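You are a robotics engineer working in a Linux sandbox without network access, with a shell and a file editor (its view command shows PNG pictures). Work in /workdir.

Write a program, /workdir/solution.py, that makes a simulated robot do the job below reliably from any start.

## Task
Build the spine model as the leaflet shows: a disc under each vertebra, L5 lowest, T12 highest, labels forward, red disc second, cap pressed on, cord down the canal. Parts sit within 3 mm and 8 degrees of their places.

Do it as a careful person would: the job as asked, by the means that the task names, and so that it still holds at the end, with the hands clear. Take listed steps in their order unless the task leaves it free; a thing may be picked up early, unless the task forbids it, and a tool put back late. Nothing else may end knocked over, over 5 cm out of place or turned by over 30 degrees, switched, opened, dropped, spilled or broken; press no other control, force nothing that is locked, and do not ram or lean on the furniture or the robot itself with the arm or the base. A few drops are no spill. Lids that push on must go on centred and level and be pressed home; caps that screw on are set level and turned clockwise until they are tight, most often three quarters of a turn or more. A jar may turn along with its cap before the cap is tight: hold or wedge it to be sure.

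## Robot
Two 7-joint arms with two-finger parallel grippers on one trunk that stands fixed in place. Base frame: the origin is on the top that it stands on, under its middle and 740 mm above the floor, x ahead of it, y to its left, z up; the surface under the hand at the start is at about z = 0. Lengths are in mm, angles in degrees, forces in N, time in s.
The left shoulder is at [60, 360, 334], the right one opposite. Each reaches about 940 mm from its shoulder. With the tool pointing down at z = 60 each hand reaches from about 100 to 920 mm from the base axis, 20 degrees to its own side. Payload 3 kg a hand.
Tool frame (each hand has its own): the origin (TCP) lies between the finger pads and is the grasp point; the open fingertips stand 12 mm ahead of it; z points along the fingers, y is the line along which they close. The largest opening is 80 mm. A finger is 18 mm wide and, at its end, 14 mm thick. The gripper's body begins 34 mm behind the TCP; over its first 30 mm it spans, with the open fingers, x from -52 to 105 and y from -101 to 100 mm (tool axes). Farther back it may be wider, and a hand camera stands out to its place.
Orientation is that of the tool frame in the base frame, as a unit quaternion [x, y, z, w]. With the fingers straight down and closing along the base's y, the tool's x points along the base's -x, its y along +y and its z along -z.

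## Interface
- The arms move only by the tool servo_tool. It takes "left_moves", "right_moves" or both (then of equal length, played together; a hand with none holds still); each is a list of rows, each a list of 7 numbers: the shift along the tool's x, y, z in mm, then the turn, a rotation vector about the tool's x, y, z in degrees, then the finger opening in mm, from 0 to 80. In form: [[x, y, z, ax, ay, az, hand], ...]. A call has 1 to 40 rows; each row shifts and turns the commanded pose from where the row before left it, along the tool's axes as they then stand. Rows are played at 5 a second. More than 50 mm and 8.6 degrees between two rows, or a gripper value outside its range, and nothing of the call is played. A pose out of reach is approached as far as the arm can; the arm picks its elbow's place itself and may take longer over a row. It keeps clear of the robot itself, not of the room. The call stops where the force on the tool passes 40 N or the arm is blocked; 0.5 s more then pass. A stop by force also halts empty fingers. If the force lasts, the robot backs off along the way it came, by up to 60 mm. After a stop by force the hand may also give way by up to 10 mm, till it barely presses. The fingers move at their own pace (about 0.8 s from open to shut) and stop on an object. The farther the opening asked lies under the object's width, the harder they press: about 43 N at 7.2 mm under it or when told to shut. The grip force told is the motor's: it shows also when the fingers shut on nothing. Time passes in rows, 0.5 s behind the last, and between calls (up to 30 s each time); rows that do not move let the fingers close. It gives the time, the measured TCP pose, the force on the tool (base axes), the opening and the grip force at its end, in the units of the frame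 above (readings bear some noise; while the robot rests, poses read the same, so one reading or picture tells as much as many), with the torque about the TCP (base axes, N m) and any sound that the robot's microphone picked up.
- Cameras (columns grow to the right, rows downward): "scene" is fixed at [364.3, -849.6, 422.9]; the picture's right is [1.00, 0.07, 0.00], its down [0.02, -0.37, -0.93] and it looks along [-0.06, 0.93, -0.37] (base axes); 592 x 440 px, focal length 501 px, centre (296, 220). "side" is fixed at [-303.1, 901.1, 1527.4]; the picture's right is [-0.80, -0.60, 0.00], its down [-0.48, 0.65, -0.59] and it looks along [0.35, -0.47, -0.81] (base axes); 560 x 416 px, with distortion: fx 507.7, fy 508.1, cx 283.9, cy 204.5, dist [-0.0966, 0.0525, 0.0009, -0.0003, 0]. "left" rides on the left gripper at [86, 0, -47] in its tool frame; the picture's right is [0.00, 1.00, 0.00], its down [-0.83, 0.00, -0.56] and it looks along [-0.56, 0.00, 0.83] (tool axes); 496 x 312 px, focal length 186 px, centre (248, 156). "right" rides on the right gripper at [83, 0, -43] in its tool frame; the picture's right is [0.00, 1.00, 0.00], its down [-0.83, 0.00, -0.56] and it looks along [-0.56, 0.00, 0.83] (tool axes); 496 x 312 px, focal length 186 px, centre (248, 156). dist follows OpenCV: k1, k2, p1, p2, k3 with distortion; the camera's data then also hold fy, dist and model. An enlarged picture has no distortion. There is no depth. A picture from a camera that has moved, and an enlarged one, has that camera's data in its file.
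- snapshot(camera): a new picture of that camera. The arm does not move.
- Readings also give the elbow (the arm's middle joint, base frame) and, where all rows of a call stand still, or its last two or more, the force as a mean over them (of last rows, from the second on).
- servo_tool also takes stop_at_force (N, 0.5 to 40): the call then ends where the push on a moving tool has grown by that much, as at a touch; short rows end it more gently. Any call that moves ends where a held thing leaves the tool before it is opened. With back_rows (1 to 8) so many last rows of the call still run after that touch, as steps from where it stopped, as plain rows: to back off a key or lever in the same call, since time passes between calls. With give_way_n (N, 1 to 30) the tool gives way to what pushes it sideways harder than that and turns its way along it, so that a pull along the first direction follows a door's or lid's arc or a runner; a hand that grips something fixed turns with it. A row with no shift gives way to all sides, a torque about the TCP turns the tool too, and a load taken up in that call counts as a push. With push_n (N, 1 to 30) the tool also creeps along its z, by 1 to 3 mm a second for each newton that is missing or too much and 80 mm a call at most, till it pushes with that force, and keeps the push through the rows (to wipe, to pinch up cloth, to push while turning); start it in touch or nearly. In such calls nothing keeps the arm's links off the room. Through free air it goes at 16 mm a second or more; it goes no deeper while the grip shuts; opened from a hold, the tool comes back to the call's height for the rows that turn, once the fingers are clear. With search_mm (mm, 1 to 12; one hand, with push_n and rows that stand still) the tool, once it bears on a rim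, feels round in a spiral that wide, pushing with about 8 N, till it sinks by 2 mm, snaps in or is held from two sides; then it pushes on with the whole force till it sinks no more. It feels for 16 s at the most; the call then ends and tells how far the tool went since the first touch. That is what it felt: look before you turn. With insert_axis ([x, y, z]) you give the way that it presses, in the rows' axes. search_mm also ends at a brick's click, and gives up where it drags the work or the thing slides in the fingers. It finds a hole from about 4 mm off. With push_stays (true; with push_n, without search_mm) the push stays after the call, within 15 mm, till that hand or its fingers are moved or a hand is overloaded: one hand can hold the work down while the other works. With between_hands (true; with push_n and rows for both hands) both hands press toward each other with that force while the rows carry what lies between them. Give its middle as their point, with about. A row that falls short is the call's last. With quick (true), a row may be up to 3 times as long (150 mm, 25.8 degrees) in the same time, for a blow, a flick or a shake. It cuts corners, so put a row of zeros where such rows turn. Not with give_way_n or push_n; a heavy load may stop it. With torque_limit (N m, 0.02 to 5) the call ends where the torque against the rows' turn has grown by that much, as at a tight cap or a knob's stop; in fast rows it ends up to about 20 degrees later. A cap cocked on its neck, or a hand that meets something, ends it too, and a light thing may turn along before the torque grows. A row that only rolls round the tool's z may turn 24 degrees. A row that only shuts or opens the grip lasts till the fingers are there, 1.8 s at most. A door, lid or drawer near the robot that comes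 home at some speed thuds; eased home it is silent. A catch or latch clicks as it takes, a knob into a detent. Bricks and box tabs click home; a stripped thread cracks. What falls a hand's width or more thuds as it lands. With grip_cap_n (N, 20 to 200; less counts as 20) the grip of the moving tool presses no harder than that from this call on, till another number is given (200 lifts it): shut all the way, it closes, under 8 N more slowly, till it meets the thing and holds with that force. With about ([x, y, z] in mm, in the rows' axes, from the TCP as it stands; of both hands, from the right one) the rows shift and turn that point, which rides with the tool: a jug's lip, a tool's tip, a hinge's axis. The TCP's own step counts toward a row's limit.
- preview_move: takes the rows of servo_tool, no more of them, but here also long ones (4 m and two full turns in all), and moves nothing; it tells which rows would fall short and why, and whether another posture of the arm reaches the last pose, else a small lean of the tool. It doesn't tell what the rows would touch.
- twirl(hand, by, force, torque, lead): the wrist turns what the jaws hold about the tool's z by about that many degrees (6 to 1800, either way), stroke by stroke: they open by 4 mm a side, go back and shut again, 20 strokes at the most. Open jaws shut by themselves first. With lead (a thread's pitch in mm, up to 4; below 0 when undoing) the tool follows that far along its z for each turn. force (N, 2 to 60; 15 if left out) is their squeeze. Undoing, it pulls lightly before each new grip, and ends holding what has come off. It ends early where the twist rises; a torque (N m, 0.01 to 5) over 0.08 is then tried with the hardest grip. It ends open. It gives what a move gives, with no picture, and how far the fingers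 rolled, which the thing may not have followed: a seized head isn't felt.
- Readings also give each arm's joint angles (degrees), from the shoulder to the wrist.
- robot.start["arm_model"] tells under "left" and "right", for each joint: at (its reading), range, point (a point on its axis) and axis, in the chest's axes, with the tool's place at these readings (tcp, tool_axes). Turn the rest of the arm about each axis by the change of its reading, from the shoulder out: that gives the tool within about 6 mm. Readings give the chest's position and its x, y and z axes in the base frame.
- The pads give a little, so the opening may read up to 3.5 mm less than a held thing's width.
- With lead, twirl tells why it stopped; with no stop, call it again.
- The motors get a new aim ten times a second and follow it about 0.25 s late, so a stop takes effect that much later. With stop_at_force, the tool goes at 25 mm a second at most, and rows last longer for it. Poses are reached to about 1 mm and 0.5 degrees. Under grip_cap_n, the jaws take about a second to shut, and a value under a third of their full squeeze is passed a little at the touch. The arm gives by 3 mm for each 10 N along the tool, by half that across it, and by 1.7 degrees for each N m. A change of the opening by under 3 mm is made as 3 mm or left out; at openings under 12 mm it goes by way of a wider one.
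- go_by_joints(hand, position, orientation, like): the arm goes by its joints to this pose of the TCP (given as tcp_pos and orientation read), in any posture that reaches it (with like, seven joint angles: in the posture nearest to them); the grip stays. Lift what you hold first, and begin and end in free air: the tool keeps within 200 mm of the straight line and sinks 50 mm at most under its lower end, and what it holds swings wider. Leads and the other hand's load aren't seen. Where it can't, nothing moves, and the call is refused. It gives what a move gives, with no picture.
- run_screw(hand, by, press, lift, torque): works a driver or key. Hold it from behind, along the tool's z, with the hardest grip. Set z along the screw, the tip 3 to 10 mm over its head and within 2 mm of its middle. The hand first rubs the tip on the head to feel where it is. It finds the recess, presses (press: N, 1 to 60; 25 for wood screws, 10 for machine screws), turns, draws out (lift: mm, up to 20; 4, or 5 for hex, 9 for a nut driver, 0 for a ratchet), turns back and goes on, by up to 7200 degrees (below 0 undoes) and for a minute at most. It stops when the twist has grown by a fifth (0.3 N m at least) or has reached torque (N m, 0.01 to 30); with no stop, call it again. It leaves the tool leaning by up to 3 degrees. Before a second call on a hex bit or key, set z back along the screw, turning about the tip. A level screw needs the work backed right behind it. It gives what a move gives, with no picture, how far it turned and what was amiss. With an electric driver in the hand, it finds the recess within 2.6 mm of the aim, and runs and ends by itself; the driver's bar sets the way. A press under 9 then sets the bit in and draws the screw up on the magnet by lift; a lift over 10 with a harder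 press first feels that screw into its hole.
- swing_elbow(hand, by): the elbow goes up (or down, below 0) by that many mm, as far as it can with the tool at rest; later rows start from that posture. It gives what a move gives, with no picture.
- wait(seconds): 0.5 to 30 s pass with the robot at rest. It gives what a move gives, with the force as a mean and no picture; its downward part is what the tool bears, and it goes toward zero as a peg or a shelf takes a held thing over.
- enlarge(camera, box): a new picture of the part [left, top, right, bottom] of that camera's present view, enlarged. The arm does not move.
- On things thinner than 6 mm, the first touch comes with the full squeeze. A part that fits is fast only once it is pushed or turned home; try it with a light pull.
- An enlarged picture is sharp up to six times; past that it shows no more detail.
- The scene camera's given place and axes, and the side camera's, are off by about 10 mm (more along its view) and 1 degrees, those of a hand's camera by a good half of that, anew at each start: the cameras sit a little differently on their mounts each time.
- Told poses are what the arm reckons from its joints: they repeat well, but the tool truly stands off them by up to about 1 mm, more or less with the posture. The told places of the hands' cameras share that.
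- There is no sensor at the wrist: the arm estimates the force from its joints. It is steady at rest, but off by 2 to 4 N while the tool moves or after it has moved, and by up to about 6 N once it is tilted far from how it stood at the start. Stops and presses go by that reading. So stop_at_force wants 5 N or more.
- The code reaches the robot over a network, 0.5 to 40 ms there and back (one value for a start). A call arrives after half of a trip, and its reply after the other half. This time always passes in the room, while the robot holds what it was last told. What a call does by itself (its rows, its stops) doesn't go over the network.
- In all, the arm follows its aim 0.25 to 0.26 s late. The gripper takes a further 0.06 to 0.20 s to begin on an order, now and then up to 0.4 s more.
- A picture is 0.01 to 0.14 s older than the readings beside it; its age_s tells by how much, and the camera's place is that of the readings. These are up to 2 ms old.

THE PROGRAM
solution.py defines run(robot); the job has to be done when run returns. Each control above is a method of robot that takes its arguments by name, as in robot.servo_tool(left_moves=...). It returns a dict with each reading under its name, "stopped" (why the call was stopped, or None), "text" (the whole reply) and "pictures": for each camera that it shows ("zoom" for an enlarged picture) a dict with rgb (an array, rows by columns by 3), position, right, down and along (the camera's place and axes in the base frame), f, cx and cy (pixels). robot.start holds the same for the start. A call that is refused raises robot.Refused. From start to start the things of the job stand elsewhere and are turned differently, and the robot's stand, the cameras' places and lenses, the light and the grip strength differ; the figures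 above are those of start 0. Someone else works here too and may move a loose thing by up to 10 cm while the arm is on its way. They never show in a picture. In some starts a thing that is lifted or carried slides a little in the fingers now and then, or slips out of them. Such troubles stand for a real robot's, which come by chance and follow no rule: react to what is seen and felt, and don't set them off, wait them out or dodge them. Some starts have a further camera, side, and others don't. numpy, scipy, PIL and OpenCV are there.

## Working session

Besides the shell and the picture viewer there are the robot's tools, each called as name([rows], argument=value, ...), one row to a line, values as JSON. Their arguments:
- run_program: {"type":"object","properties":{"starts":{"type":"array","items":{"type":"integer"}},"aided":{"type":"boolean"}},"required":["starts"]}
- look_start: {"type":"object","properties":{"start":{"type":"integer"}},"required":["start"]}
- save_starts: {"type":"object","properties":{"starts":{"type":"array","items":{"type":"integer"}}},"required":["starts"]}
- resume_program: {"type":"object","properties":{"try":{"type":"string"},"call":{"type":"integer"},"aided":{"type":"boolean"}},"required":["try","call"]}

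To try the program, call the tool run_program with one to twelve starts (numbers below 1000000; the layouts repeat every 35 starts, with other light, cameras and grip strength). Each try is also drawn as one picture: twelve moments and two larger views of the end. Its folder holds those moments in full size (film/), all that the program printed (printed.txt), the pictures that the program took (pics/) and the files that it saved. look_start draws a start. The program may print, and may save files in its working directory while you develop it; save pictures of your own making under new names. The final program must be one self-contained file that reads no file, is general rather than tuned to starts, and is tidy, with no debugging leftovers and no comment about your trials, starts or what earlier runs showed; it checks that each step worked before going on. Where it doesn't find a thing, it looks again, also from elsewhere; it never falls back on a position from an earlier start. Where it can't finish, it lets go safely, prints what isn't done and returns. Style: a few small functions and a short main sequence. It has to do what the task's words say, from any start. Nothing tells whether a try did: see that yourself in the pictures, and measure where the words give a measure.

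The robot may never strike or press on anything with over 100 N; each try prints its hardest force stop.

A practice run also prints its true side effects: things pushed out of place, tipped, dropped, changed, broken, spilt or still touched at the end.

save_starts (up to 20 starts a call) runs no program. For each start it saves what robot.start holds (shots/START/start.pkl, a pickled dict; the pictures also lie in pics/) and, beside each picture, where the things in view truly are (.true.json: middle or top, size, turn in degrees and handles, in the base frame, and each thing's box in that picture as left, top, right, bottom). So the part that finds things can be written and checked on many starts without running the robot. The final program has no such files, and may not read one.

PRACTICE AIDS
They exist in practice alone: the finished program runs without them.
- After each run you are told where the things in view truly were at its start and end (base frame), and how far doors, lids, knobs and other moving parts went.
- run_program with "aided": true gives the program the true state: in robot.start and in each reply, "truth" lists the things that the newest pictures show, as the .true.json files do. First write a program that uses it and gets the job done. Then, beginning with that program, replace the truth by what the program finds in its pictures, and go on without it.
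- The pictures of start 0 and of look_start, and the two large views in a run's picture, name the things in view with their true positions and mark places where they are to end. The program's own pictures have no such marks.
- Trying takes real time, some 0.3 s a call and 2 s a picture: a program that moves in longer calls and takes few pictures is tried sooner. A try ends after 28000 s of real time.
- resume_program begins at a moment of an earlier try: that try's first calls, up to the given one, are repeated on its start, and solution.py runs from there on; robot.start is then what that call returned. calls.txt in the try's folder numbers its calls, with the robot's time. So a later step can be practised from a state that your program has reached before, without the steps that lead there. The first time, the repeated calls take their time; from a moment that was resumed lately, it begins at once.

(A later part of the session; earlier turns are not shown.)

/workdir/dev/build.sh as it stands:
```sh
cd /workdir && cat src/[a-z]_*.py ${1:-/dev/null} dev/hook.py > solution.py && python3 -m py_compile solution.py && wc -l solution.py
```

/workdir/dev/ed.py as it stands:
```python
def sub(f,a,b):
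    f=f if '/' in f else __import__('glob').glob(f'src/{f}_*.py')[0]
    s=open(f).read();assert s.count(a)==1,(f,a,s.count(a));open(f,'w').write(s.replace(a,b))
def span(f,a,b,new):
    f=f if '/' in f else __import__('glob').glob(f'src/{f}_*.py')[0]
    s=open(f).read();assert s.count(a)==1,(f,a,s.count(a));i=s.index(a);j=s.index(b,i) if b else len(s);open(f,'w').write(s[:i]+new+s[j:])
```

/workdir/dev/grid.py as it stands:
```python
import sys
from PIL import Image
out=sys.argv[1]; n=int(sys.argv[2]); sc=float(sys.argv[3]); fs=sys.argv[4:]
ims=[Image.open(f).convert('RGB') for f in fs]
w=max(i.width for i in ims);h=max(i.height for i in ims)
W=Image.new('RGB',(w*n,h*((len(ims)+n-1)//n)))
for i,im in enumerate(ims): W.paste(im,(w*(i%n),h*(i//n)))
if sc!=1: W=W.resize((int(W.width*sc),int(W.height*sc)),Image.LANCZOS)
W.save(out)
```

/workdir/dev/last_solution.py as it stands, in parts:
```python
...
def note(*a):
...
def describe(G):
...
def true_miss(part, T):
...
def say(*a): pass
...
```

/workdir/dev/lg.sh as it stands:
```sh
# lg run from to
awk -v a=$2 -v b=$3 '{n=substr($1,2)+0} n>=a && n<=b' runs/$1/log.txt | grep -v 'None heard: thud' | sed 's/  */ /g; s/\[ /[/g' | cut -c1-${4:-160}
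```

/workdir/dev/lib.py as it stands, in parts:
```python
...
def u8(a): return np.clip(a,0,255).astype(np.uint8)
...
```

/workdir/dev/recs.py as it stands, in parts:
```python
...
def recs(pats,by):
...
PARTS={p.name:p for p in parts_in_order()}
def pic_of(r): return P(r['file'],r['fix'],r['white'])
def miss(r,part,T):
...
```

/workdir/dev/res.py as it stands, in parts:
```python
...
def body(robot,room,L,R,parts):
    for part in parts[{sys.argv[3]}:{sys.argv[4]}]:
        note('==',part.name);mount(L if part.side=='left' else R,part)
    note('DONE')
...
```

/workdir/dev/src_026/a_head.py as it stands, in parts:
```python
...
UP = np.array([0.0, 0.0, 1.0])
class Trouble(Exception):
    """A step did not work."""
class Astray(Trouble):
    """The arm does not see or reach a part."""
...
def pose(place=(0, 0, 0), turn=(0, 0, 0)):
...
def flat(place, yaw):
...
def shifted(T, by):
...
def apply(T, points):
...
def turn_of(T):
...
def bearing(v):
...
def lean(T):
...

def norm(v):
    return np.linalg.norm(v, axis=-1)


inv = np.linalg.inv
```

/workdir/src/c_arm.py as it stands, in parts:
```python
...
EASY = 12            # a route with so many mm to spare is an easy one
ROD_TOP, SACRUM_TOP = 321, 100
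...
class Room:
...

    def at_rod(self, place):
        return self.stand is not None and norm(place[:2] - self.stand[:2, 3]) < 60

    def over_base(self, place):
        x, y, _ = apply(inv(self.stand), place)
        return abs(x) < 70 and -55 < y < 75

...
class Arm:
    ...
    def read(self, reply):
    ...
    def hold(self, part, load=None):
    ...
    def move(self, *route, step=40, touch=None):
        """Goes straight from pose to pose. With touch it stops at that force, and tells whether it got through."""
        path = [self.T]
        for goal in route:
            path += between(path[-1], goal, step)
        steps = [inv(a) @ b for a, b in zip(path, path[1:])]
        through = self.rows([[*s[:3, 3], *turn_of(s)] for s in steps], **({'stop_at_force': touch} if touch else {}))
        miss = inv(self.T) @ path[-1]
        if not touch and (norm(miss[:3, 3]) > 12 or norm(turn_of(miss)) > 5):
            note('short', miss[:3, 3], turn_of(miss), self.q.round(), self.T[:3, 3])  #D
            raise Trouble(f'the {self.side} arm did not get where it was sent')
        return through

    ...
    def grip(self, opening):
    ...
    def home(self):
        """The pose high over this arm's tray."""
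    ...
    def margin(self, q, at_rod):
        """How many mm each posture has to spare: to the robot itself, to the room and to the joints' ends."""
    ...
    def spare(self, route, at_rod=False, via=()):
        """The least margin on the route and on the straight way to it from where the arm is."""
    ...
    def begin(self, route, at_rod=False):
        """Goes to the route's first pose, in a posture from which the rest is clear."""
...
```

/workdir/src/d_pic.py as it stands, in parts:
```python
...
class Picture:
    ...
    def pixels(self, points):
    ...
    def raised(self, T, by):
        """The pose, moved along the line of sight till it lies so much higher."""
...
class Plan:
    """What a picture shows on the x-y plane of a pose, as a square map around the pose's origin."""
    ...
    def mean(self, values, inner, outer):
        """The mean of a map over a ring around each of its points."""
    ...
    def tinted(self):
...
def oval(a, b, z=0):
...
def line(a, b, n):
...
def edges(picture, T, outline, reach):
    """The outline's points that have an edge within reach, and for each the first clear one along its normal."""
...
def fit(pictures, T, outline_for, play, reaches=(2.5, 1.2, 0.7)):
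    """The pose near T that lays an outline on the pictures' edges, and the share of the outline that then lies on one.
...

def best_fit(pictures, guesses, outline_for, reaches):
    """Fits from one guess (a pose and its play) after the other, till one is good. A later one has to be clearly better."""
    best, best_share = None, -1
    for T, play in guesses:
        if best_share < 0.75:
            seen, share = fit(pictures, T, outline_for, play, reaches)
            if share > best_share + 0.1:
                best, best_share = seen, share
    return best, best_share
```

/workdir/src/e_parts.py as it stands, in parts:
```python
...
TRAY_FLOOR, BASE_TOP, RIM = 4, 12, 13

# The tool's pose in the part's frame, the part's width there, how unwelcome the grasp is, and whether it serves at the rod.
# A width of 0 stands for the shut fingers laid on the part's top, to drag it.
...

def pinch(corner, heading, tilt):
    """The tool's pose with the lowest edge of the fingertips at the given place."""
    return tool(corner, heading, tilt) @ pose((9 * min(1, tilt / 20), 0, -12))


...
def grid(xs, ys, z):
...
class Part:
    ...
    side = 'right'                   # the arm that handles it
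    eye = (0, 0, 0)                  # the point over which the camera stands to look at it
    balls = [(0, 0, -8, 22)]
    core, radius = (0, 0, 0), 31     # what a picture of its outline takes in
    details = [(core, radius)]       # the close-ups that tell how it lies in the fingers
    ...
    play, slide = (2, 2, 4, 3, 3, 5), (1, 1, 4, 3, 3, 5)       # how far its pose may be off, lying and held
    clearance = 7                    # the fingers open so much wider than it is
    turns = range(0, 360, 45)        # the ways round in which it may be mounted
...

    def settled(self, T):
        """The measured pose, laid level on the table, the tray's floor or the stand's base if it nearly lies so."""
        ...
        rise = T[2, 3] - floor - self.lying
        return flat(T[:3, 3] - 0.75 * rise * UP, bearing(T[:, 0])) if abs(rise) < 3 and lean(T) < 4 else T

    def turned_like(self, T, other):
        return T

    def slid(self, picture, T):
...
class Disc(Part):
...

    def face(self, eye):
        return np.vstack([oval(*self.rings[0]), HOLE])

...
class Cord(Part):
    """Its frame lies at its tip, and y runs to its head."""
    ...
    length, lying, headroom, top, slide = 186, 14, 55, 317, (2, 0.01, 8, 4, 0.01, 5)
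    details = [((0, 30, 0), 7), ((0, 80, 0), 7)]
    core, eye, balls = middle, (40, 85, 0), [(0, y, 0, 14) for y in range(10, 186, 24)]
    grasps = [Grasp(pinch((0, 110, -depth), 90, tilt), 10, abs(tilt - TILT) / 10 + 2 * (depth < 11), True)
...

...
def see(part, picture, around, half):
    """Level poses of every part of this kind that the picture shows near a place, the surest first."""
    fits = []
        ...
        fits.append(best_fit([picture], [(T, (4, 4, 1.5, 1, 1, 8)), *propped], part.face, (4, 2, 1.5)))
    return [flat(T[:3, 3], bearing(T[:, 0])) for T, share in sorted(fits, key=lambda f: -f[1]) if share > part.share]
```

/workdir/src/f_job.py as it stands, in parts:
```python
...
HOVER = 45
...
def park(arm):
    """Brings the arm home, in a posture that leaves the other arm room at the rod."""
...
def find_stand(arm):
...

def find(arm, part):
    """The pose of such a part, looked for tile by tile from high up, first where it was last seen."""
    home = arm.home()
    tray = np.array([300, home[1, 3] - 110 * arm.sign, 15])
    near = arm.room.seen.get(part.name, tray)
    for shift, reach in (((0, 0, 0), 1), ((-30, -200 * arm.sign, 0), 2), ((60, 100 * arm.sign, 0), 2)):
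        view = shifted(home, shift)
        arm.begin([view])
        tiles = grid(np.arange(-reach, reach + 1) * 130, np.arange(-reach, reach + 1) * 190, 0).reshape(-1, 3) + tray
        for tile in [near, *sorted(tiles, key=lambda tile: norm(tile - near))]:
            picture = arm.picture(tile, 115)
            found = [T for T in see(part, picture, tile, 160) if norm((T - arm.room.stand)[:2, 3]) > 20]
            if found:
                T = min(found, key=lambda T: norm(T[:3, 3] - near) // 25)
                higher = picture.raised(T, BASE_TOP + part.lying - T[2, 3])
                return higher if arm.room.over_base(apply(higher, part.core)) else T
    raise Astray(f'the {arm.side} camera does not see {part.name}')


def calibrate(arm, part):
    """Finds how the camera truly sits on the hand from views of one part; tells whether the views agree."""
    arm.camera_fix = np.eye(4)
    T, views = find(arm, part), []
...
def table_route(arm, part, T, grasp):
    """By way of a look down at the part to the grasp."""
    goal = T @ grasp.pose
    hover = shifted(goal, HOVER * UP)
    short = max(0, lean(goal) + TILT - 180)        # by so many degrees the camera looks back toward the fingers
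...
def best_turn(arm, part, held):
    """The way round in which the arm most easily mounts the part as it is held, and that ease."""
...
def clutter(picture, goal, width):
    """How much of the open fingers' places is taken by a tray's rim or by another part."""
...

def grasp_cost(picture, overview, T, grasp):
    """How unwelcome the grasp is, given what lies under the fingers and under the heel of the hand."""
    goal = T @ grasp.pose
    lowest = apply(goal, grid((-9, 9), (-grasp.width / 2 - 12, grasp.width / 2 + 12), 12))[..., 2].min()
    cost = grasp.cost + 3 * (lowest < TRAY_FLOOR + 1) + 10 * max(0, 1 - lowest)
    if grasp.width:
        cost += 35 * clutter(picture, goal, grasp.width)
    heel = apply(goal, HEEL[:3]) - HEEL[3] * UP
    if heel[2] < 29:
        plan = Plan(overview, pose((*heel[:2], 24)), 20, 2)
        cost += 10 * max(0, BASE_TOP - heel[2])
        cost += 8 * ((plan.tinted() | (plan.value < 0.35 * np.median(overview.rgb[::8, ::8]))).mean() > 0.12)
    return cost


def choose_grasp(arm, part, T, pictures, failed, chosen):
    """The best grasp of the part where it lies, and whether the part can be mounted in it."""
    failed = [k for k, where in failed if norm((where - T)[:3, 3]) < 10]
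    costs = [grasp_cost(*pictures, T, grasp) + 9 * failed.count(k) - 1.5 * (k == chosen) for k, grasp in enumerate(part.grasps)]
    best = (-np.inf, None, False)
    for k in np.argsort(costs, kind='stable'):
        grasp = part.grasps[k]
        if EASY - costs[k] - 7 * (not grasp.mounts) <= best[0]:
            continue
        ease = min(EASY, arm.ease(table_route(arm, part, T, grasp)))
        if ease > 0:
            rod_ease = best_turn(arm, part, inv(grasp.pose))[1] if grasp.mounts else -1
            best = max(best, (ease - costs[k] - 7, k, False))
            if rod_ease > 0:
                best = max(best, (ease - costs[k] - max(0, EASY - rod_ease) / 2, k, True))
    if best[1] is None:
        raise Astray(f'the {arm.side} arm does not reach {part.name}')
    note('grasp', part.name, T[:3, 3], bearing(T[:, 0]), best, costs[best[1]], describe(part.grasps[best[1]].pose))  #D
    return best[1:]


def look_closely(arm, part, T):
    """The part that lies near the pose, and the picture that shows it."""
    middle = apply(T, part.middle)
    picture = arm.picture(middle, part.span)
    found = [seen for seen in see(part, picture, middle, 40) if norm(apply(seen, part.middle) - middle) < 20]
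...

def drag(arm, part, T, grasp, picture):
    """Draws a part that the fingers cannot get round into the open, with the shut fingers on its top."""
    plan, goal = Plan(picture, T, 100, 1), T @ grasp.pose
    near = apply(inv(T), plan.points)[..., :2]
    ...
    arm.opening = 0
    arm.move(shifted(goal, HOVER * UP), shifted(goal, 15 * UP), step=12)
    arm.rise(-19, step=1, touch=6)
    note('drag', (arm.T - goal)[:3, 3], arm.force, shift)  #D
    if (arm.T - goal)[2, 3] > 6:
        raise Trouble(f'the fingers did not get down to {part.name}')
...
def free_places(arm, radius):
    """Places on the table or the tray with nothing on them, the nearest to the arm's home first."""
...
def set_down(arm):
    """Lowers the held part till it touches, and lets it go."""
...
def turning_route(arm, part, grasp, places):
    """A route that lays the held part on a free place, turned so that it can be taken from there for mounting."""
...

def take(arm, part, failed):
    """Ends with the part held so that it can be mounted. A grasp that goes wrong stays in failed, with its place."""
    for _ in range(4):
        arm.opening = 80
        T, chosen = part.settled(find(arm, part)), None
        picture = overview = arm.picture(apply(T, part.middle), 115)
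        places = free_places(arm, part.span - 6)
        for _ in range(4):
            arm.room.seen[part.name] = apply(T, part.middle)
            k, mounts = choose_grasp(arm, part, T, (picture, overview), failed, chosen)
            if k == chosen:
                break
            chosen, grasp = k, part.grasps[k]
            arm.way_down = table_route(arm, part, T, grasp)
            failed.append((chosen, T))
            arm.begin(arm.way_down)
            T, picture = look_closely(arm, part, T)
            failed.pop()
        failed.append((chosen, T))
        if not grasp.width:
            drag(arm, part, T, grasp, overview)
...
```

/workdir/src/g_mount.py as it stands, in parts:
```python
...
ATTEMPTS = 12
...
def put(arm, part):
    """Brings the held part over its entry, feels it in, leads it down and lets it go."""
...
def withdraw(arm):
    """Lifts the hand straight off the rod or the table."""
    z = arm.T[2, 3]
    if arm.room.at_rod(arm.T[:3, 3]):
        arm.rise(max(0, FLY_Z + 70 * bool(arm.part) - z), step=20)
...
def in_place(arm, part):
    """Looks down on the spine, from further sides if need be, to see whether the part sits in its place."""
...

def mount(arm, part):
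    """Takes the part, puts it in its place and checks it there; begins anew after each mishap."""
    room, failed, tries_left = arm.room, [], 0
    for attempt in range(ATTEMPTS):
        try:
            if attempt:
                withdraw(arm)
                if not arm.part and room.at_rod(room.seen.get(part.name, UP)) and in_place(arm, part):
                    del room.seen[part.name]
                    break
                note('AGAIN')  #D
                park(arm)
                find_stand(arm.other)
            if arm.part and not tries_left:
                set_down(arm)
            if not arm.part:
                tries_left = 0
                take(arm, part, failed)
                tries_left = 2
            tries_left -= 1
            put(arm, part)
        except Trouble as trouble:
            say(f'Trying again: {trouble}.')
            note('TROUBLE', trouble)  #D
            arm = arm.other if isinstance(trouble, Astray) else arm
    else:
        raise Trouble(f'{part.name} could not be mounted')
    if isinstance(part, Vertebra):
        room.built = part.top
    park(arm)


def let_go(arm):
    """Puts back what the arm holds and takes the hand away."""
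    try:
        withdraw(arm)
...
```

View /workdir/pics/a.png

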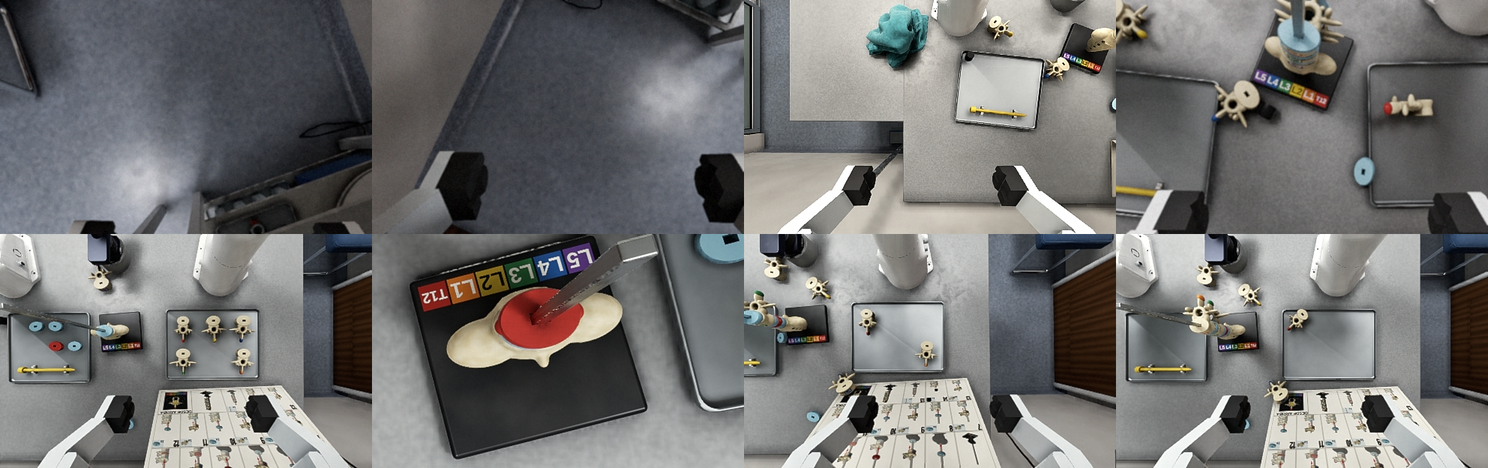

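```bash
cd /workdir && cat > /tmp/e.py <<'EOF'
exec(open('dev/ed.py').read())
sub('a',"""def norm(v):""","""def levelled(T):
    return flat(T[:3, 3], bearing(T[:, 0]))


def close(T, U, mm, degrees):
    return norm((T - U)[:3, 3]) < mm and norm(turn_of(inv(T) @ U)) < degrees


def norm(v):""")
sub('c',"""        miss = inv(self.T) @ path[-1]
        if not touch and (norm(miss[:3, 3]) > 12 or norm(turn_of(miss)) > 5):
            note('short', miss[:3, 3], turn_of(miss), self.q.round(), self.T[:3, 3])  #D""","""        if not touch and not close(self.T, path[-1], 12, 5):
            note('short', (self.T - path[-1])[:3, 3], self.q.round(), self.T[:3, 3])  #D""")
span('b',"HEEL = ","POST = ","""BODY = [(0, y, z, r) for y in (-78, -39, 0, 39, 78) for z, r in ((-58, 27), (-100, 33))] + [
    (0, -70, -140, 30), (0, 70, -140, 30), (90, 0, -60, 20), (55, 0, -85, 10), (-40, 0, -68, 17)]
HAND = BODY + [(0, -42, -5, 16), (0, 42, -5, 16)]
""")
span('d',"def best_fit",None,'''def best_fit(pictures, guesses, outline_for, reaches):
    """The fit from the first guess (a pose and its play), unless it is poor and that from another one is clearly better."""
    first, share = fit(pictures, guesses[0][0], outline_for, guesses[0][1], reaches)
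    others = [fit(pictures, T, outline_for, play, reaches) for T, play in guesses[1:] if share < 0.75]
    return max((other for other in others if other[1] > share + 0.1), key=lambda other: other[1], default=(first, share))


''')
span('e',"# The tool's pose in the part's frame, the part's","def pinch",'''
class Grasp(namedtuple('Grasp', 'pose width cost mounts')):
    """The tool's pose in the part's frame, the part's width there, how unwelcome it is, and whether it serves at the rod.

    A width of 0 stands for the shut fingers laid on the part's top, to drag it.
    """

    def on(self, T):
        return (T if self.width else levelled(T)) @ self.pose


''')
sub('e',"return flat(T[:3, 3] - 0.75 * rise * UP, bearing(T[:, 0])) if","return shifted(levelled(T), -0.75 * rise * UP) if")
sub('e',"return [flat(T[:3, 3], bearing(T[:, 0])) for T, share","return [levelled(T) for T, share")
sub('e',"""    def turned_like(self, T, other):
        return T
""","""    def propped(self, picture, T):
        \"\"\"Rough poses, with their play, in which it may lie on something or lean against it.\"\"\"
        tilts = [(0, 0, 0), *oval(18, 18)[::12, 0], *oval(36, 36)[::9, 0]]
        return [(picture.raised(T, rise) @ pose(turn=tilt), (4, 4, 10, 15, 15, 15)) for rise in (2, 12) for tilt in tilts]

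    def turned_like(self, T, other):
        return T
""")
sub('e',"""    def face(self, eye):
        return np.vstack([line((-5, 18""","""    def propped(self, picture, T):
        middle = T @ pose(self.middle)
        return [(picture.raised(middle, rise) @ pose(turn=(slope, 0, 0)) @ inv(pose(self.middle)), (4, 0.1, 10, 5, 0.01, 5))
                for rise in (-8, 0) for slope in (-5, 1, 6)]

    def face(self, eye):
        return np.vstack([line((-5, 18""")
span('f',"def find(arm","def calibrate",'''def find(arm, part):
    """The pose of such a part, looked for tile by tile from high up, first where it was last seen."""
    room = arm.room
    tray = np.array([300, room.middle + 310 * arm.sign, 15])
    near = room.seen.get(part.name, tray)
    tiles = grid(np.arange(-2, 3) * 120, np.arange(-3, 2) * 180 * arm.sign, 0).reshape(-1, 3) + tray
    for x, y, z in ((0, 0, 0), (-30, -200, 0), (-80, -400, 30), (60, 100, 0)):
        view = shifted(arm.home(), (x, y * arm.sign, z))
        if y and arm.spare([view]) < 0:
            continue
        arm.begin([view])
        for tile in [near, *sorted(tiles, key=lambda tile: norm(tile - near))]:
            picture = arm.picture(tile, 115)
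            found = [T for T in see(part, picture, tile, 160) if room.on_table(apply(T, part.core))]
            if found:
                T = min(found, key=lambda T: norm(T[:3, 3] - near) // 25)
                higher = picture.raised(T, BASE_TOP + part.lying - T[2, 3])
                return higher if room.over_base(apply(higher, part.core)) else T
    raise Astray(f'the {arm.side} camera does not see {part.name}')


''')
sub('c',"""    def over_base(self""","""    def on_table(self, place):
        return 20 < place[0] < 620 and -560 < place[1] - self.middle < 520 and norm(place[:2] - self.stand[:2, 3]) > 20

    def over_base(self""")
sub('f',"""    goal = T @ grasp.pose
    hover = shifted""","""    goal = grasp.on(T)
    hover = shifted""")
span('f',"def grasp_cost(","def drag(",'''def grasp_cost(picture, overview, T, grasp):
    """How unwelcome the grasp is, given what lies under the fingers and under the lowest point of the hand."""
    goal = grasp.on(T)
    lowest = apply(goal, grid((-9, 9), (-grasp.width / 2 - 12, grasp.width / 2 + 12), 12))[..., 2].min()
    cost = grasp.cost + 3 * (lowest < TRAY_FLOOR + 1) + 10 * max(0, 1 - lowest)
    if grasp.width:
        cost += 35 * clutter(picture, goal, grasp.width)
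    heel = min((apply(goal, ball[:3]) - ball[3] * UP for ball in BODY), key=lambda point: point[2])
    if heel[2] < 29:
        plan = Plan(overview, pose((*heel[:2], 24)), 20, 2)
        cost += 10 * max(0, BASE_TOP - heel[2])
        cost += 8 * ((plan.tinted() | (plan.value < 0.35 * np.median(overview.rgb[::8, ::8]))).mean() > 0.12)
    return cost


def choose_grasp(arm, part, T, costs):
    """The number of the best grasp of the part where it lies, and whether the part can be mounted in it."""
    best = (-np.inf, None, False)
    for k in np.argsort(costs, kind='stable'):
        grasp = part.grasps[k]
        if EASY - costs[k] - 7 * (not grasp.mounts) <= best[0]:
            continue
        ease = min(EASY, arm.ease(table_route(arm, part, T, grasp)))
        if ease > 0:
            rod_ease = best_turn(arm, part, inv(grasp.pose))[1] if grasp.mounts else -1
            best = max(best, (ease - costs[k] - 7, k, False))
            if rod_ease > 0:
                best = max(best, (ease - costs[k] - max(0, EASY - rod_ease) / 2, k, True))
    if best[1] is None:
        raise Astray(f'the {arm.side} arm does not reach {part.name}')
    note('grasp', part.name, T[:3, 3], bearing(T[:, 0]), best, costs[best[1]], describe(part.grasps[best[1]].pose))  #D
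    return best[1:]


def look_closely(arm, part, T, grasp):
    """Measures the part from straight above and from over the grasp: its pose, whether that is sure, and the first picture."""
    middle = apply(T, part.middle)
    picture = arm.picture(middle, part.span)
    found = [seen for seen in see(part, picture, middle, 40) if norm((apply(seen, part.middle) - middle)[:2]) < 25]
    if not found:
        raise Trouble(f'{part.name} is no longer where it was')
    arm.opening = grasp.width + part.clearance if grasp.width else 80
    arm.move(shifted(grasp.on(T), HOVER * UP), step=12)
    T = part.settled(part.turned_like(found[0], T))
    pictures = [picture, arm.picture(apply(T, part.core), part.radius)]
    T, share = best_fit(pictures, [(T, part.play), *part.propped(picture, T)], part.face, (3.5, 1.5, 0.8))
    note('pick', T[:3, 3], turn_of(flat((0, 0, 0), -bearing(T[:, 0])) @ T)[:2], bearing(T[:, 0]), share, true_miss(part, T))  #D
    return part.settled(T), share > 0.53, picture


def approach(arm, part, T, overview, failed):
    """Brings the hand over the part, choosing the grasp anew after each closer look.

    Gives the part's pose, the grasp and whether it mounts. The grasp is entered in failed till it has worked.
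    """
    picture, chosen, sure = overview, None, True
    for looks in range(6):
        arm.room.seen[part.name] = apply(T, part.middle)
        tried = [k for k, where in failed if norm((where - T)[:2, 3]) < 12]
        doubt = 3 * sum(part.grasps[k].width > 0 for k in tried) + 25 * (not sure)
        costs = [grasp_cost(picture, overview, T, grasp) + 9 * tried.count(k) + doubt * (grasp.width > 0)
                 - 1.5 * looks ** 2 * (k == chosen) for k, grasp in enumerate(part.grasps)]
        before, (chosen, mounts) = chosen, choose_grasp(arm, part, T, costs)
        arm.way_down = table_route(arm, part, T, part.grasps[chosen])
        failed.append((chosen, T))
        if chosen == before and close(arm.T, arm.way_down[1], 15, 15):
            return T, part.grasps[chosen], mounts
        arm.opening = 80
        arm.begin(arm.way_down)
        T, sure, picture = look_closely(arm, part, T, part.grasps[chosen])
        failed.pop()
    raise Trouble(f'the looks at {part.name} do not agree')


def pick(arm, part, T, grasp):
    """Comes down on the part, grips it and lifts it."""
    goal = grasp.on(T)
    if not arm.move(shifted(goal, (HOVER - 5) * UP), goal, step=3, touch=9):
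        raise Trouble(f'the fingers did not get down to {part.name}')
    if norm((goal - arm.T)[:3, 3]) > 3:
        raise Trouble(f'the arm fell short of {part.name}')
    held = inv(arm.T) @ T
    arm.grip(0)
    note('grip', arm.width, grasp.width, (arm.T - goal)[:3, 3], 'margin', arm.margin(arm.q[None], False))  #D
    if abs(arm.width - grasp.width + 1.5) > 4.5:
        arm.grip(grasp.width + 8)
        raise Trouble(f'the grip on {part.name} is wrong')
    arm.hold(part, held)
    arm.rise(HOVER + 10, step=15)


''')
sub('f',"plan, goal = Plan(picture, T, 100, 1), T @ grasp.pose","T, goal = levelled(T), grasp.on(T)\n    plan = Plan(picture, T, 100, 1)")
sub('f',"""    arm.move(shifted(goal, HOVER * UP), shifted(goal, 15 * UP), step=12)
    arm.rise(-19, step=1, touch=6)""","""    arm.move(shifted(goal, HOVER * UP), step=12)
    arm.rise(-HOVER - 4, step=1.5, touch=6)""")
sub('f',"(arm.T - goal)[2, 3] > 6:","(arm.T - goal)[2, 3] > 4 + slope / 4:")
sub('f',"T, goal = levelled(T), grasp.on(T)","T, goal, slope = levelled(T), grasp.on(T), lean(T)")
span('f',"def take(",None,'''def take(arm, part, failed):
    """Ends with the part held so that it can be mounted."""
    for _ in range(5):
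        arm.opening = 80
        T = part.settled(find(arm, part))
        overview, places = arm.picture(apply(T, part.middle), 115), free_places(arm, part.span - 6)
        T, grasp, mounts = approach(arm, part, T, overview, failed)
        if not grasp.width:
            drag(arm, part, T, grasp, overview)
            continue
        pick(arm, part, T, grasp)
        failed.pop()
        if mounts:
            return
        arm.way_down = turning_route(arm, part, grasp, places)
        set_down(arm)
    raise Trouble(f'{part.name} could not be taken the right way round')


''')
span('g',"def mount(","def let_go",'''def mount(arm, part):
    """Takes the part, puts it in its place and checks it there; begins anew after each mishap."""
    room, failed, tries_left, astray = arm.room, [], 0, False
    for attempt in range(ATTEMPTS):
        try:
            if attempt:
                withdraw(arm)
                if not arm.part and room.at_rod(room.seen.get(part.name, UP), 20) and in_place(arm, part):
                    del room.seen[part.name]
                    break
                note('AGAIN')  #D
                park(arm)
                find_stand(arm.other)
            if astray:
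                arm, astray = arm.other, False
            if arm.part and not tries_left:
                set_down(arm)
            if not arm.part:
                tries_left = 0
                take(arm, part, failed)
                tries_left = 2
            tries_left -= 1
            put(arm, part)
        except Trouble as trouble:
            say(f'Trying again: {trouble}.')
            note('TROUBLE', trouble)  #D
            astray = isinstance(trouble, Astray)
    else:
        raise Trouble(f'{part.name} could not be mounted')
    if isinstance(part, Vertebra):
        room.built = part.top
    park(arm)


''')
sub('c',"""    def at_rod(self, place):
        return self.stand is not None and norm(place[:2] - self.stand[:2, 3]) < 60""","""    def at_rod(self, place, within):
        return self.stand is not None and norm(place[:2] - self.stand[:2, 3]) < within""")
sub('c',"and norm(place[:2] - self.stand[:2, 3]) > 20","and not self.at_rod(place, 20)")
sub('g',"room.at_rod(room.seen.get(part.name, UP), 20)","room.at_rod(room.seen.get(part.name, UP), 40)")
sub('g',"if arm.room.at_rod(arm.T[:3, 3]):","if z > SACRUM_TOP and arm.room.at_rod(arm.T[:3, 3], 60):")
EOF
python3 /tmp/e.py; cat > dev/t_pick.py <<'EOF'
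exec(open('dev/recs.py').read())
import time
prev=None;n=0
for r in recs(sys.argv[1:],('look_closely','pick')):
    if r['by']=='pick':
        part=PARTS[r['part']];p=pic_of(prev);mid=apply(prev['T'],part.middle);t=time.time();n+=1
        f=[s for s in see(part,p,mid,40) if norm(apply(s,part.middle)-mid)<35]
        T=part.settled(f[0]);ps=[p,pic_of(r)]
        T0,s0=fit(ps,T,part.face,part.play,(3.5,1.5,0.8))
        T,s=best_fit(ps,[(T,part.play),*part.propped(p,T)],part.face,(3.5,1.5,0.8))
        if s!=s0 or s<0.6:
            try: m=miss(r,part,T).round(1)
            except ValueError: m=None
            print(r['id'],part.name,round(s0,2),round(s,2),round(T[2,3]),round(lean(T)),m,round(time.time()-t,1))
    prev=r
print(n)
EOF
OMP_NUM_THREADS=1 python3 dev/t_pick.py '028*' '026*'
```

```text
028_35:179 L5 0.47 0.77 29 17 [ 1.7  0.5 -2.6 -0.8] 1.6
028_35:201 L5 0.47 0.75 30 17 [ 1.5  0.7 -3.1 -0.8] 1.6
028_35:223 L5 0.64 0.77 28 16 [ 1.6  0.  -1.1 -0.6] 1.6
028_35:364 the red disc 0.45 0.83 17 37 [ 0.9  0.1  0.6 -0.6] 1.6
028_35:395 the red disc 0.42 0.9 18 40 [-0.6  0.3 -0.5 -0.5] 1.5
028_35:429 the red disc 0.59 0.88 18 40 [ 0.4  0.2 -0.2 -0. ] 1.6
028_35:518 the red disc 0.43 0.43 22 3 [ 1.1 -0.1 -2.6 -1. ] 1.7
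028_35:549 the red disc 0.39 0.71 20 42 [ 0.3  0.2 -2.2  0.1] 1.7
028_35:2234 the cord 0.52 0.52 10 0 [-2.7 -0.5 -2.  -0.8] 0.3
028_35:2253 the cord 0.52 0.52 10 0 [-2.8 -0.4 -3.  -0.7] 0.3
028_35:2272 the cord 0.55 0.55 11 0 [-2.4 -0.2 -3.3 -0.8] 0.3
028_35:2295 the cord 0.51 0.51 17 1 [ -2.1   2.6 -10.6  -0.6] 0.3
028_35:2317 the cord 0.44 0.44 17 1 [ -2.6   2.6 -10.4  -0.4] 0.3
028_35:2339 the cord 0.56 0.56 10 1 [-2.3 -0.1 -3.4 -0.8] 0.3
028_36:153 a blue disc 0.49 0.91 16 31 [ 0.2  0.5  1.3 -0.9] 1.6
028_36:187 a blue disc 0.35 0.74 17 30 [-0.2 -0.2  0.2 -0.5] 1.8
028_36:213 a blue disc 0.47 0.95 17 31 [-0.1 -0.1 -0.  -0.1] 1.7
028_36:234 a blue disc 0.45 0.94 17 30 [-0.2 -0.2  0.  -0.5] 1.6
028_36:289 a blue disc 0.47 0.9 17 29 [ 0.2  0.5 -1.1 -0.4] 1.4
028_36:1029 L4 0.47 0.72 31 23 None 1.6
028_36:1059 L4 0.45 0.69 31 21 None 1.8
028_36:1096 L4 0.43 0.72 32 24 None 1.8
028_36:1179 L4 0.48 0.68 31 24 None 1.9
028_36:1204 L4 0.5 0.71 31 23 None 1.8
028_39:867 L3 0.52 0.83 30 18 [ 1.2  0.5 -0.3  0.4] 1.5
028_39:901 L3 0.56 0.76 30 18 [ 0.8  0.8  0.2 -0.1] 1.5
028_39:1146 a blue disc 0.57 0.9 19 23 [ 0.1 -0.7 -0.5 -0.4] 1.6
026_21:524 L1 0.56 0.56 28 2 [-0.1  0.6  0.1  0.4] 1.6
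026_30:357 L2 0.58 0.58 28 2 [ 0.5 -1.   1.1 -2.7] 1.6
026_30:431 L1 0.59 0.59 28 1 [ 0.8 -0.8  0.4 -1. ] 1.8
026_33:645 the cap 0.74 0.85 25 3 [  0.4  -0.6  -1.5 -27.1] 1.3
182
```

```bash
cd /workdir && for d in runs/026*; do awk '/== the cord/{c=1} c&&/ pick /{sub(/TRUE.*/,"");printf "%s ", $NF}' $d/log.txt; done; cat > dev/t_cord.py <<'EOF'
exec(open('dev/recs.py').read())
prev=None;ims=[]
for r in recs(['028_start35'],('look_closely','pick')):
    if r['by']=='pick' and r['n'] in (2234,2295):
        part=PARTS[r['part']];p=pic_of(prev);mid=apply(prev['T'],part.middle)
        T=see(part,p,mid,40)[0];print(T[:3,3]);T=part.settled(T);ps=[p,pic_of(r)]
        T,s=best_fit(ps,[(T,part.play),*part.propped(p,T)],part.face,(3.5,1.5,0.8))
        for q in ps:
            im=cv2.resize(u8(q.rgb*1.5),None,fx=1.5,fy=1.5)
            o,seen=edges(q,T,part.face(None),1.5)
            for u in q.pixels(apply(T,part.face(None)[::3,0])): cv2.circle(im,tuple((u*1.5).astype(int)),0,(255,0,0),-1)
            for u in q.pixels(apply(T,seen)): cv2.circle(im,tuple((u*1.5).astype(int)),0,(0,255,255),-1)
            ims.append(im[:,200:550])
    prev=r
Image.fromarray(np.hstack(ims)).save('pics/a.png')
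EOF
rm pics/a.png; python3 dev/t_cord.py
```

```text
0.98 0.74 0.77 0.69 0.75 0.75 0.62 [539.31 -90.81  19.  ]
[539.88 -89.84  19.28]
```

View /workdir/pics/a.png

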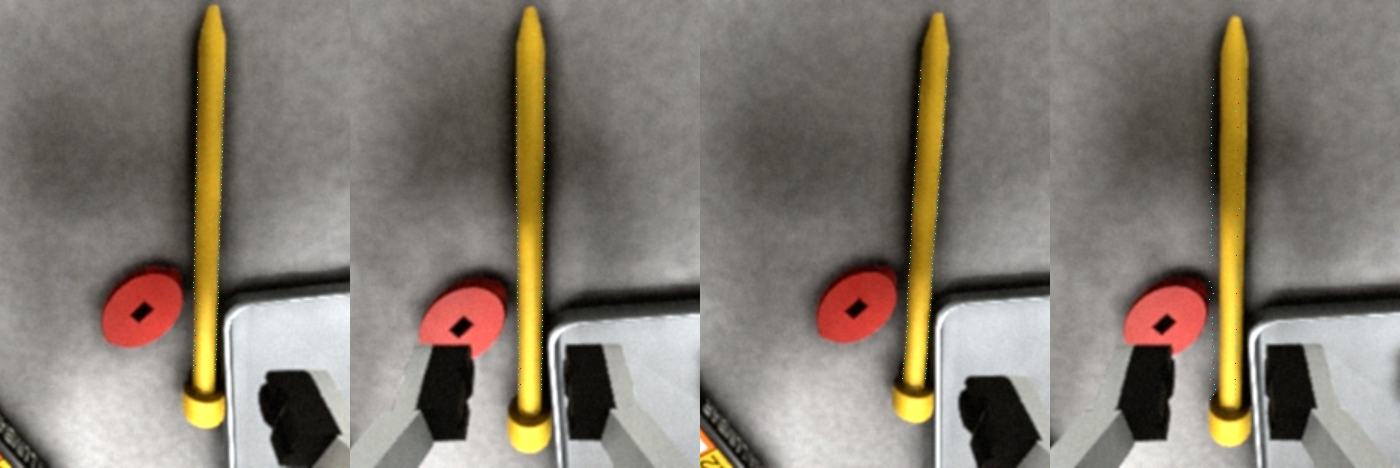

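```bash
cd /workdir && cat > /tmp/e.py <<'EOF'
exec(open('dev/ed.py').read())
sub('e',"""    clearance = 7   ""","""    reaches = (3.5, 1.5, 0.8)        # how far its edges are looked for in each round of measuring it where it lies
    clearance = 7   """)
sub('e',"""    details = [((0, 30, 0), 7), ((0, 80, 0), 7)]
""","""    details, reaches = [((0, 30, 0), 7), ((0, 80, 0), 7)], (5, 3, 2.2)
""")
sub('f',"part.face, (3.5, 1.5, 0.8))","part.face, part.reaches)")
EOF
python3 /tmp/e.py; sed -i 's/(3.5,1.5,0.8)/part.reaches/g; s/if r\[.by.\]==.pick.:/if r["by"]=="pick" and r["part"]=="the cord":/; s/if s!=s0 or s<0.6/if 1/' dev/t_pick.py; OMP_NUM_THREADS=1 python3 dev/t_pick.py '028*' '026*' '025*'; sh dev/build.sh dev/stress.py
```

```text
028_35:2199 the cord 0.98 0.98 20 0 [ 0.9  0.5 -1.8 -0.2] 0.1
028_35:2234 the cord 0.66 0.66 10 0 [-2.7 -0.6 -1.8 -0.9] 0.3
028_35:2253 the cord 0.73 0.73 11 0 [-2.8 -0.4 -2.7 -0.9] 0.3
028_35:2272 the cord 0.76 0.76 11 0 [-2.4 -0.2 -3.2 -0.9] 0.1
028_35:2295 the cord 0.65 0.65 10 0 [-2.2 -0.5 -1.8 -0.9] 0.3
028_35:2317 the cord 0.68 0.68 10 0 [-2.6 -0.3 -2.7 -0.9] 0.3
028_35:2339 the cord 0.75 0.75 11 0 [-2.3 -0.1 -3.3 -0.8] 0.1
028_39:2516 the cord 0.99 0.99 19 0 [-1.9 -0.5 -0.6  0. ] 0.1
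026_18:686 the cord 0.98 0.98 18 0 [-2.1 -0.1 -0.5  0.4] 0.1
026_20:635 the cord 0.99 0.99 18 0 [-1.9  0.1  0.2 -0.5] 0.1
026_21:739 the cord 0.98 0.98 18 0 [-1.6  0.6  0.3  0. ] 0.1
026_24:702 the cord 0.97 0.97 18 0 [-1.5 -0.3 -0.1  0.4] 0.1
026_30:594 the cord 0.98 0.98 18 0 [ 1.9 -0.6  0.3 -0.1] 0.1
026_33:690 the cord 0.92 0.92 17 0 [-0.7 -0.5  0.8 -0.1] 0.1
025_26:707 the cord 0.96 0.96 18 0 [-0.3 -1.7 -0.1  0. ] 0.1
025_27:604 the cord 0.97 0.97 18 0 [ 1.5  0.2  0.2 -0.3] 0.1
025_28:772 the cord 0.96 0.96 18 0 [ 3.6 -0.5 -0.5  0.1] 0.1
025_29:706 the cord 1.0 1.0 17 0 [-1.6 -0.2  0.8 -0.3] 0.1
025_34:630 the cord 0.99 0.99 17 0 [ 4. -0.  1.  0.] 0.1
025_67:741 the cord 0.99 0.99 18 0 [ 0.6  0.3 -0.1 -0.1] 0.1
20
1451 solution.py
```

```bash
cd /workdir && python3 - <<'EOF'
s=open('dev/res.py').read()
s=s.replace("""    for part in parts[{sys.argv[3]}:{sys.argv[4]}]:
""","""    room.built=max([p.top for p in parts[:{sys.argv[3]}] if isinstance(p,Vertebra)],default=0)
    p=parts[{sys.argv[3]}];A=L if p.side=='left' else R
    if A.width<3: room.seen[p.name]=A.T[:3,3]*(1,1,0);withdraw(A);park(A)
    for part in parts[{sys.argv[3]}:{sys.argv[4]}]:
""")
open('dev/res.py','w').write(s)
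EOF
python3 dev/res.py 026_19 611 10 11
```

```text
1443 solution.py
```

resume_program(try="026_start19", call=611, aided=true)

```text
start 19: the program ran to its end; ended at 756 s after 35 calls; force stops 0; side effects: none; picture: runs/029_start19/film.png
truly, at the start (base frame, mm): sacrum stand middle [314.0, 43.0, 161.0], turned 1.0 degrees; spinal disc middle [285.0, -331.0, 9.0], turned -6.0 degrees; purple-tipped vertebra middle [362.0, 330.0, 20.0], turned -88.0 degrees; bulging disc middle [301.0, -206.0, 9.0], turned -96.0 degrees; blue-tipped vertebra middle [261.0, 443.0, 20.0], turned -12.0 degrees; spinal disc middle [233.0, -140.0, 9.0], turned -86.0 degrees; green-tipped vertebra middle [358.0, 228.0, 20.0], turned -93.0 degrees; spinal disc middle [301.0, -272.0, 9.0], turned -81.0 degrees; yellow-tipped vertebra middle [255.0, 335.0, 20.0], turned -88.0 degrees; spinal disc middle [233.0, -206.0, 9.0], turned -96.0 degrees; orange-tipped vertebra middle [368.0, 426.0, 20.0], turned -97.0 degrees; spinal disc middle [301.0, -140.0, 9.0], turned -86.0 degrees; red-tipped vertebra middle [251.0, 233.0, 20.0], turned -93.0 degrees; spinal cord rod middle [381.0, -228.0, 18.0], turned 180.0 degrees; end cap middle [239.0, -393.0, 12.0], turned 177.0 degrees; health booklet middle [684.0, -76.0, 388.0], turned -90.0 degrees
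truly, at the end (base frame, mm): sacrum stand middle [313.0, 43.0, 161.0], turned 1.0 degrees; spinal disc middle [313.0, 33.0, 173.0], turned 4.0 degrees; purple-tipped vertebra middle [313.0, 59.0, 125.0], turned 0.0 degrees; bulging disc middle [313.0, 33.0, 139.0], turned -176.0 degrees; blue-tipped vertebra middle [313.0, 59.0, 159.0], turned 1.0 degrees; spinal disc middle [313.0, 33.0, 274.0], turned 1.0 degrees; green-tipped vertebra middle [313.0, 59.0, 193.0], turned 1.0 degrees; spinal disc middle [314.0, 33.0, 105.0], turned 1.0 degrees; yellow-tipped vertebra middle [313.0, 60.0, 227.0], turned 1.0 degrees; spinal disc middle [314.0, 33.0, 207.0], turned -178.0 degrees; orange-tipped vertebra middle [311.0, 60.0, 261.0], turned 5.0 degrees; spinal disc middle [313.0, 33.0, 240.0], turned 1.0 degrees; red-tipped vertebra middle [251.0, 233.0, 20.0], turned -93.0 degrees; spinal cord rod middle [380.0, -228.0, 18.0], turned -180.0 degrees; end cap middle [239.0, -393.0, 12.0], turned 177.0 degrees; health booklet middle [684.0, 274.0, 388.0], turned -90.0 degrees
```

```bash
cd /workdir && sh dev/lg.sh 029_start19 0 999 140 | grep -vE 'way |swung|park' | head -40; python3 dev/res.py 026_22 127 1 2
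```

```text
[4 720s] []
[4 720s] == a blue disc
[9 723s] grasp a blue disc [315.45 -178.86 13.84] -176.15 (12.0, 0.0, 1.0) 0.0 y1 h90 t34
[13 728s] pick [316.1 -178.64 13.93] [1.28 -0.09] -174.34 0.94 TRUE[0. -0.8 0.1] yaw0 tilt0
[13 728s] grasp a blue disc [316.1 -178.64 13.98] -174.34 (13.5, 0.0, 1.0) -1.5 y1 h90 t34
[15 734s] grip 44.8 46.0 [0.58 0.09 -0.76] margin [44.4]
[21 739s] rod [314.05 33.12] 0.83 [0.04 0.79 323.11] 0.0 0.94
[23 740s] load [-0.82 -0.49 0.3 ] [-0.07 0.56 0.51] 0.89 44.8 TRUE[0.6 0.6 -0.5] yaw-0 tilt0
[26 743s] lined up [0.22 -0.11 4.98] [-0.3 -0.25 -0.08]
[27 745s] entered [0.22 0.29 -9.62] [-2.7 -0.4 1.4] 44.8
[28 748s] led [0.32 0.39 -0.22] [-3.2 -0.8 2.1] 44.8 margin [49.22]
[35 756s] DONE
[35 756s] cpu 2.88
1443 solution.py
```

resume_program(try="026_start22", call=127, aided=true)

```text
start 22: the program ran to its end; ended at 557 s after 298 calls; force stops 0; side effects: none; picture: runs/030_start22/film.png
truly, at the start (base frame, mm): sacrum stand middle [299.0, 74.0, 161.0], turned 90.0 degrees; spinal disc middle [226.0, -256.0, 9.0], turned -93.0 degrees; purple-tipped vertebra middle [355.0, 362.0, 20.0], turned -81.0 degrees; bulging disc middle [306.0, -205.0, 9.0], turned -108.0 degrees; blue-tipped vertebra middle [242.0, 451.0, 20.0], turned -90.0 degrees; spinal disc middle [253.0, -127.0, 9.0], turned -98.0 degrees; green-tipped vertebra middle [362.0, 260.0, 20.0], turned -86.0 degrees; spinal disc middle [292.0, -270.0, 9.0], turned -93.0 degrees; yellow-tipped vertebra middle [248.0, 355.0, 20.0], turned -81.0 degrees; spinal disc middle [240.0, -191.0, 9.0], turned -108.0 degrees; orange-tipped vertebra middle [350.0, 458.0, 20.0], turned -90.0 degrees; spinal disc middle [320.0, -141.0, 9.0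], turned -98.0 degrees; red-tipped vertebra middle [255.0, 253.0, 20.0], turned -86.0 degrees; spinal cord rod middle [380.0, -244.0, 18.0], turned 168.0 degrees; end cap middle [231.0, -381.0, 12.0], turned 150.0 degrees; health booklet middle [684.0, -76.0, 388.0], turned -90.0 degrees
truly, at the end (base frame, mm): sacrum stand middle [299.0, 74.0, 161.0], turned 90.0 degrees; spinal disc middle [226.0, -256.0, 9.0], turned -93.0 degrees; purple-tipped vertebra middle [175.0, 137.0, 36.0], turned 153.0 degrees; bulging disc middle [306.0, -205.0, 9.0], turned -108.0 degrees; blue-tipped vertebra middle [242.0, 451.0, 20.0], turned -90.0 degrees; spinal disc middle [253.0, -127.0, 9.0], turned -98.0 degrees; green-tipped vertebra middle [362.0, 260.0, 20.0], turned -86.0 degrees; spinal disc middle [309.0, 74.0, 105.0], turned -91.0 degrees; yellow-tipped vertebra middle [261.0, 328.0, 20.0], turned -79.0 degrees; spinal disc middle [240.0, -191.0, 9.0], turned -108.0 degrees; orange-tipped vertebra middle [350.0, 458.0, 20.0], turned -90.0 degrees; spinal disc middle [320.0, -141.0, 9.0], turned -98.0 degrees; red-tipped vertebra middle [255.0, 253.0, 20.0], turned -86.0 degrees; spinal cord rod middle [380.0, -244.0, 18.0], turned 168.0 degrees; end cap middle [231.0, -381.0, 12.0], turned 150.0 degrees; health booklet middle [684.0, 274.0, 388.0], turned -90.0 degrees
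Traceback (most recent call last):
  File "solution.py", line 1432, in run
    try: _run(_Robot(robot))
         ~~~~^^^^^^^^^^^^^^^
  File "solution.py", line 1390, in run
    body(robot,room,L,R,parts_in_order())
    ~~~~^^^^^^^^^^^^^^^^^^^^^^^^^^^^^^^^^
  File "solution.py", line 1397, in body
    note('==',part.name);mount(L if part.side=='left' else R,part)
                         ~~~~~^^^^^^^^^^^^^^^^^^^^^^^^^^^^^^^^^^^^
  File "solution.py", line 1315, in mount
    raise Trouble(f'{part.name} could not be mounted')
<run_path>.Trouble: L5 could not be mounted
```

```bash
cd /workdir && sh dev/lg.sh 030_start22 0 999 140 | grep -vE 'way |swung|park' | head -40
```

```text
[4 134s] [(array([136.64, -578.37]), np.float64(74.37037435921341))]
[4 134s] == L5
[15 141s] grasp L5 [161.37 158.17 27.91] -146.21 (-1.6, 8.0, 1.0) 5.0 y0 h70 t17
[24 155s] TROUBLE L5 is no longer where it was
[24 155s] AGAIN
[36 171s] stand [309.55 73.49] 90.19
[43 177s] grasp L5 [162.09 157.99 27.89] -149.19 (-3.6, 75.0, 0.0) 8.57 y-0 h180 t17
[54 194s] TROUBLE L5 is no longer where it was
[54 194s] AGAIN
[69 216s] stand [309.73 73.23] 90.23
[76 221s] grasp L5 [161.6 158.18 27.92] -146.87 (-4.5, 121.0, 0.0) 9.13 y-0 h20 t0
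[89 250s] TROUBLE L5 is no longer where it was
[89 250s] AGAIN
[104 270s] stand [309.71 74.47] 90.0
[111 276s] grasp L5 [161.9 158.28 27.95] -148.75 (-4.1, 122.0, 0.0) 9.13 y-0 h40 t0
[123 301s] TROUBLE L5 is no longer where it was
[123 301s] AGAIN
[138 323s] stand [309.82 74.31] 89.98
[145 330s] grasp L5 [161.87 158.39 27.91] -148.33 (-4.0, 7.0, 1.0) 12.14 y0 h90 t17
[145 330s] TROUBLE the left arm finds no clear way
[145 330s] AGAIN
[151 344s] stand [309.91 74.26] 90.14
[158 349s] grasp L5 [160.67 157.31 27.9 ] -151.17 (-3.6, 76.0, 0.0) 8.57 y1 h-160 t17
[169 370s] TROUBLE L5 is no longer where it was
[169 370s] AGAIN
[183 390s] stand [309.7 74.33] 90.14
[190 395s] grasp L5 [161.62 158.45 27.88] -146.91 (-5.0, 83.0, 0.0) 8.57 y1 h-20 t17
[200 417s] TROUBLE L5 is no longer where it was
[200 417s] AGAIN
[215 437s] stand [309.72 74.26] 89.97
[222 442s] grasp L5 [161.91 158.19 27.9 ] -147.53 (-4.9, 135.0, 0.0) 9.13 y0 h-60 t0
[222 442s] TROUBLE the left arm finds no clear way
[222 442s] AGAIN
[228 457s] stand [309.7 74.44] 90.03
[235 463s] grasp L5 [162.16 157.97 27.94] -150.63 (-3.6, 66.0, 0.0) 8.57 y0 h-0 t17
[235 463s] TROUBLE the left arm finds no clear way
[235 463s] AGAIN
[241 473s] stand [309.91 74.7 ] 89.99
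[248 478s] grasp L5 [162.03 158.52 27.95] -145.39 (-4.1, 123.0, 0.0) 9.13 y-0 h60 t0
[259 504s] TROUBLE the left arm finds no clear way
```

```bash
cd /workdir && ls runs/030_start22/pics/*.png | head -14 | xargs -n1 basename | tr '\n' ' '; head -3 runs/030_start22/calls.txt; wc -l runs/030_start22/calls.txt; f=$(ls runs/030_start22/pics/*.png | sed -n '6,11p'); rm -f pics/a.png; python3 dev/grid.py pics/a.png 3 0.9 $f
```

```text
151_left.png 152_right.png 153_right.png 157_zoom.png 158_zoom.png 159_zoom.png 160_zoom.png 161_zoom.png 162_zoom.png 163_zoom.png 164_zoom.png 165_left.png 175_zoom.png 187_zoom.png 1 2.8 s servo_tool
2 2.8 s snapshot
3 4.7 s servo_tool
425 runs/030_start22/calls.txt
```

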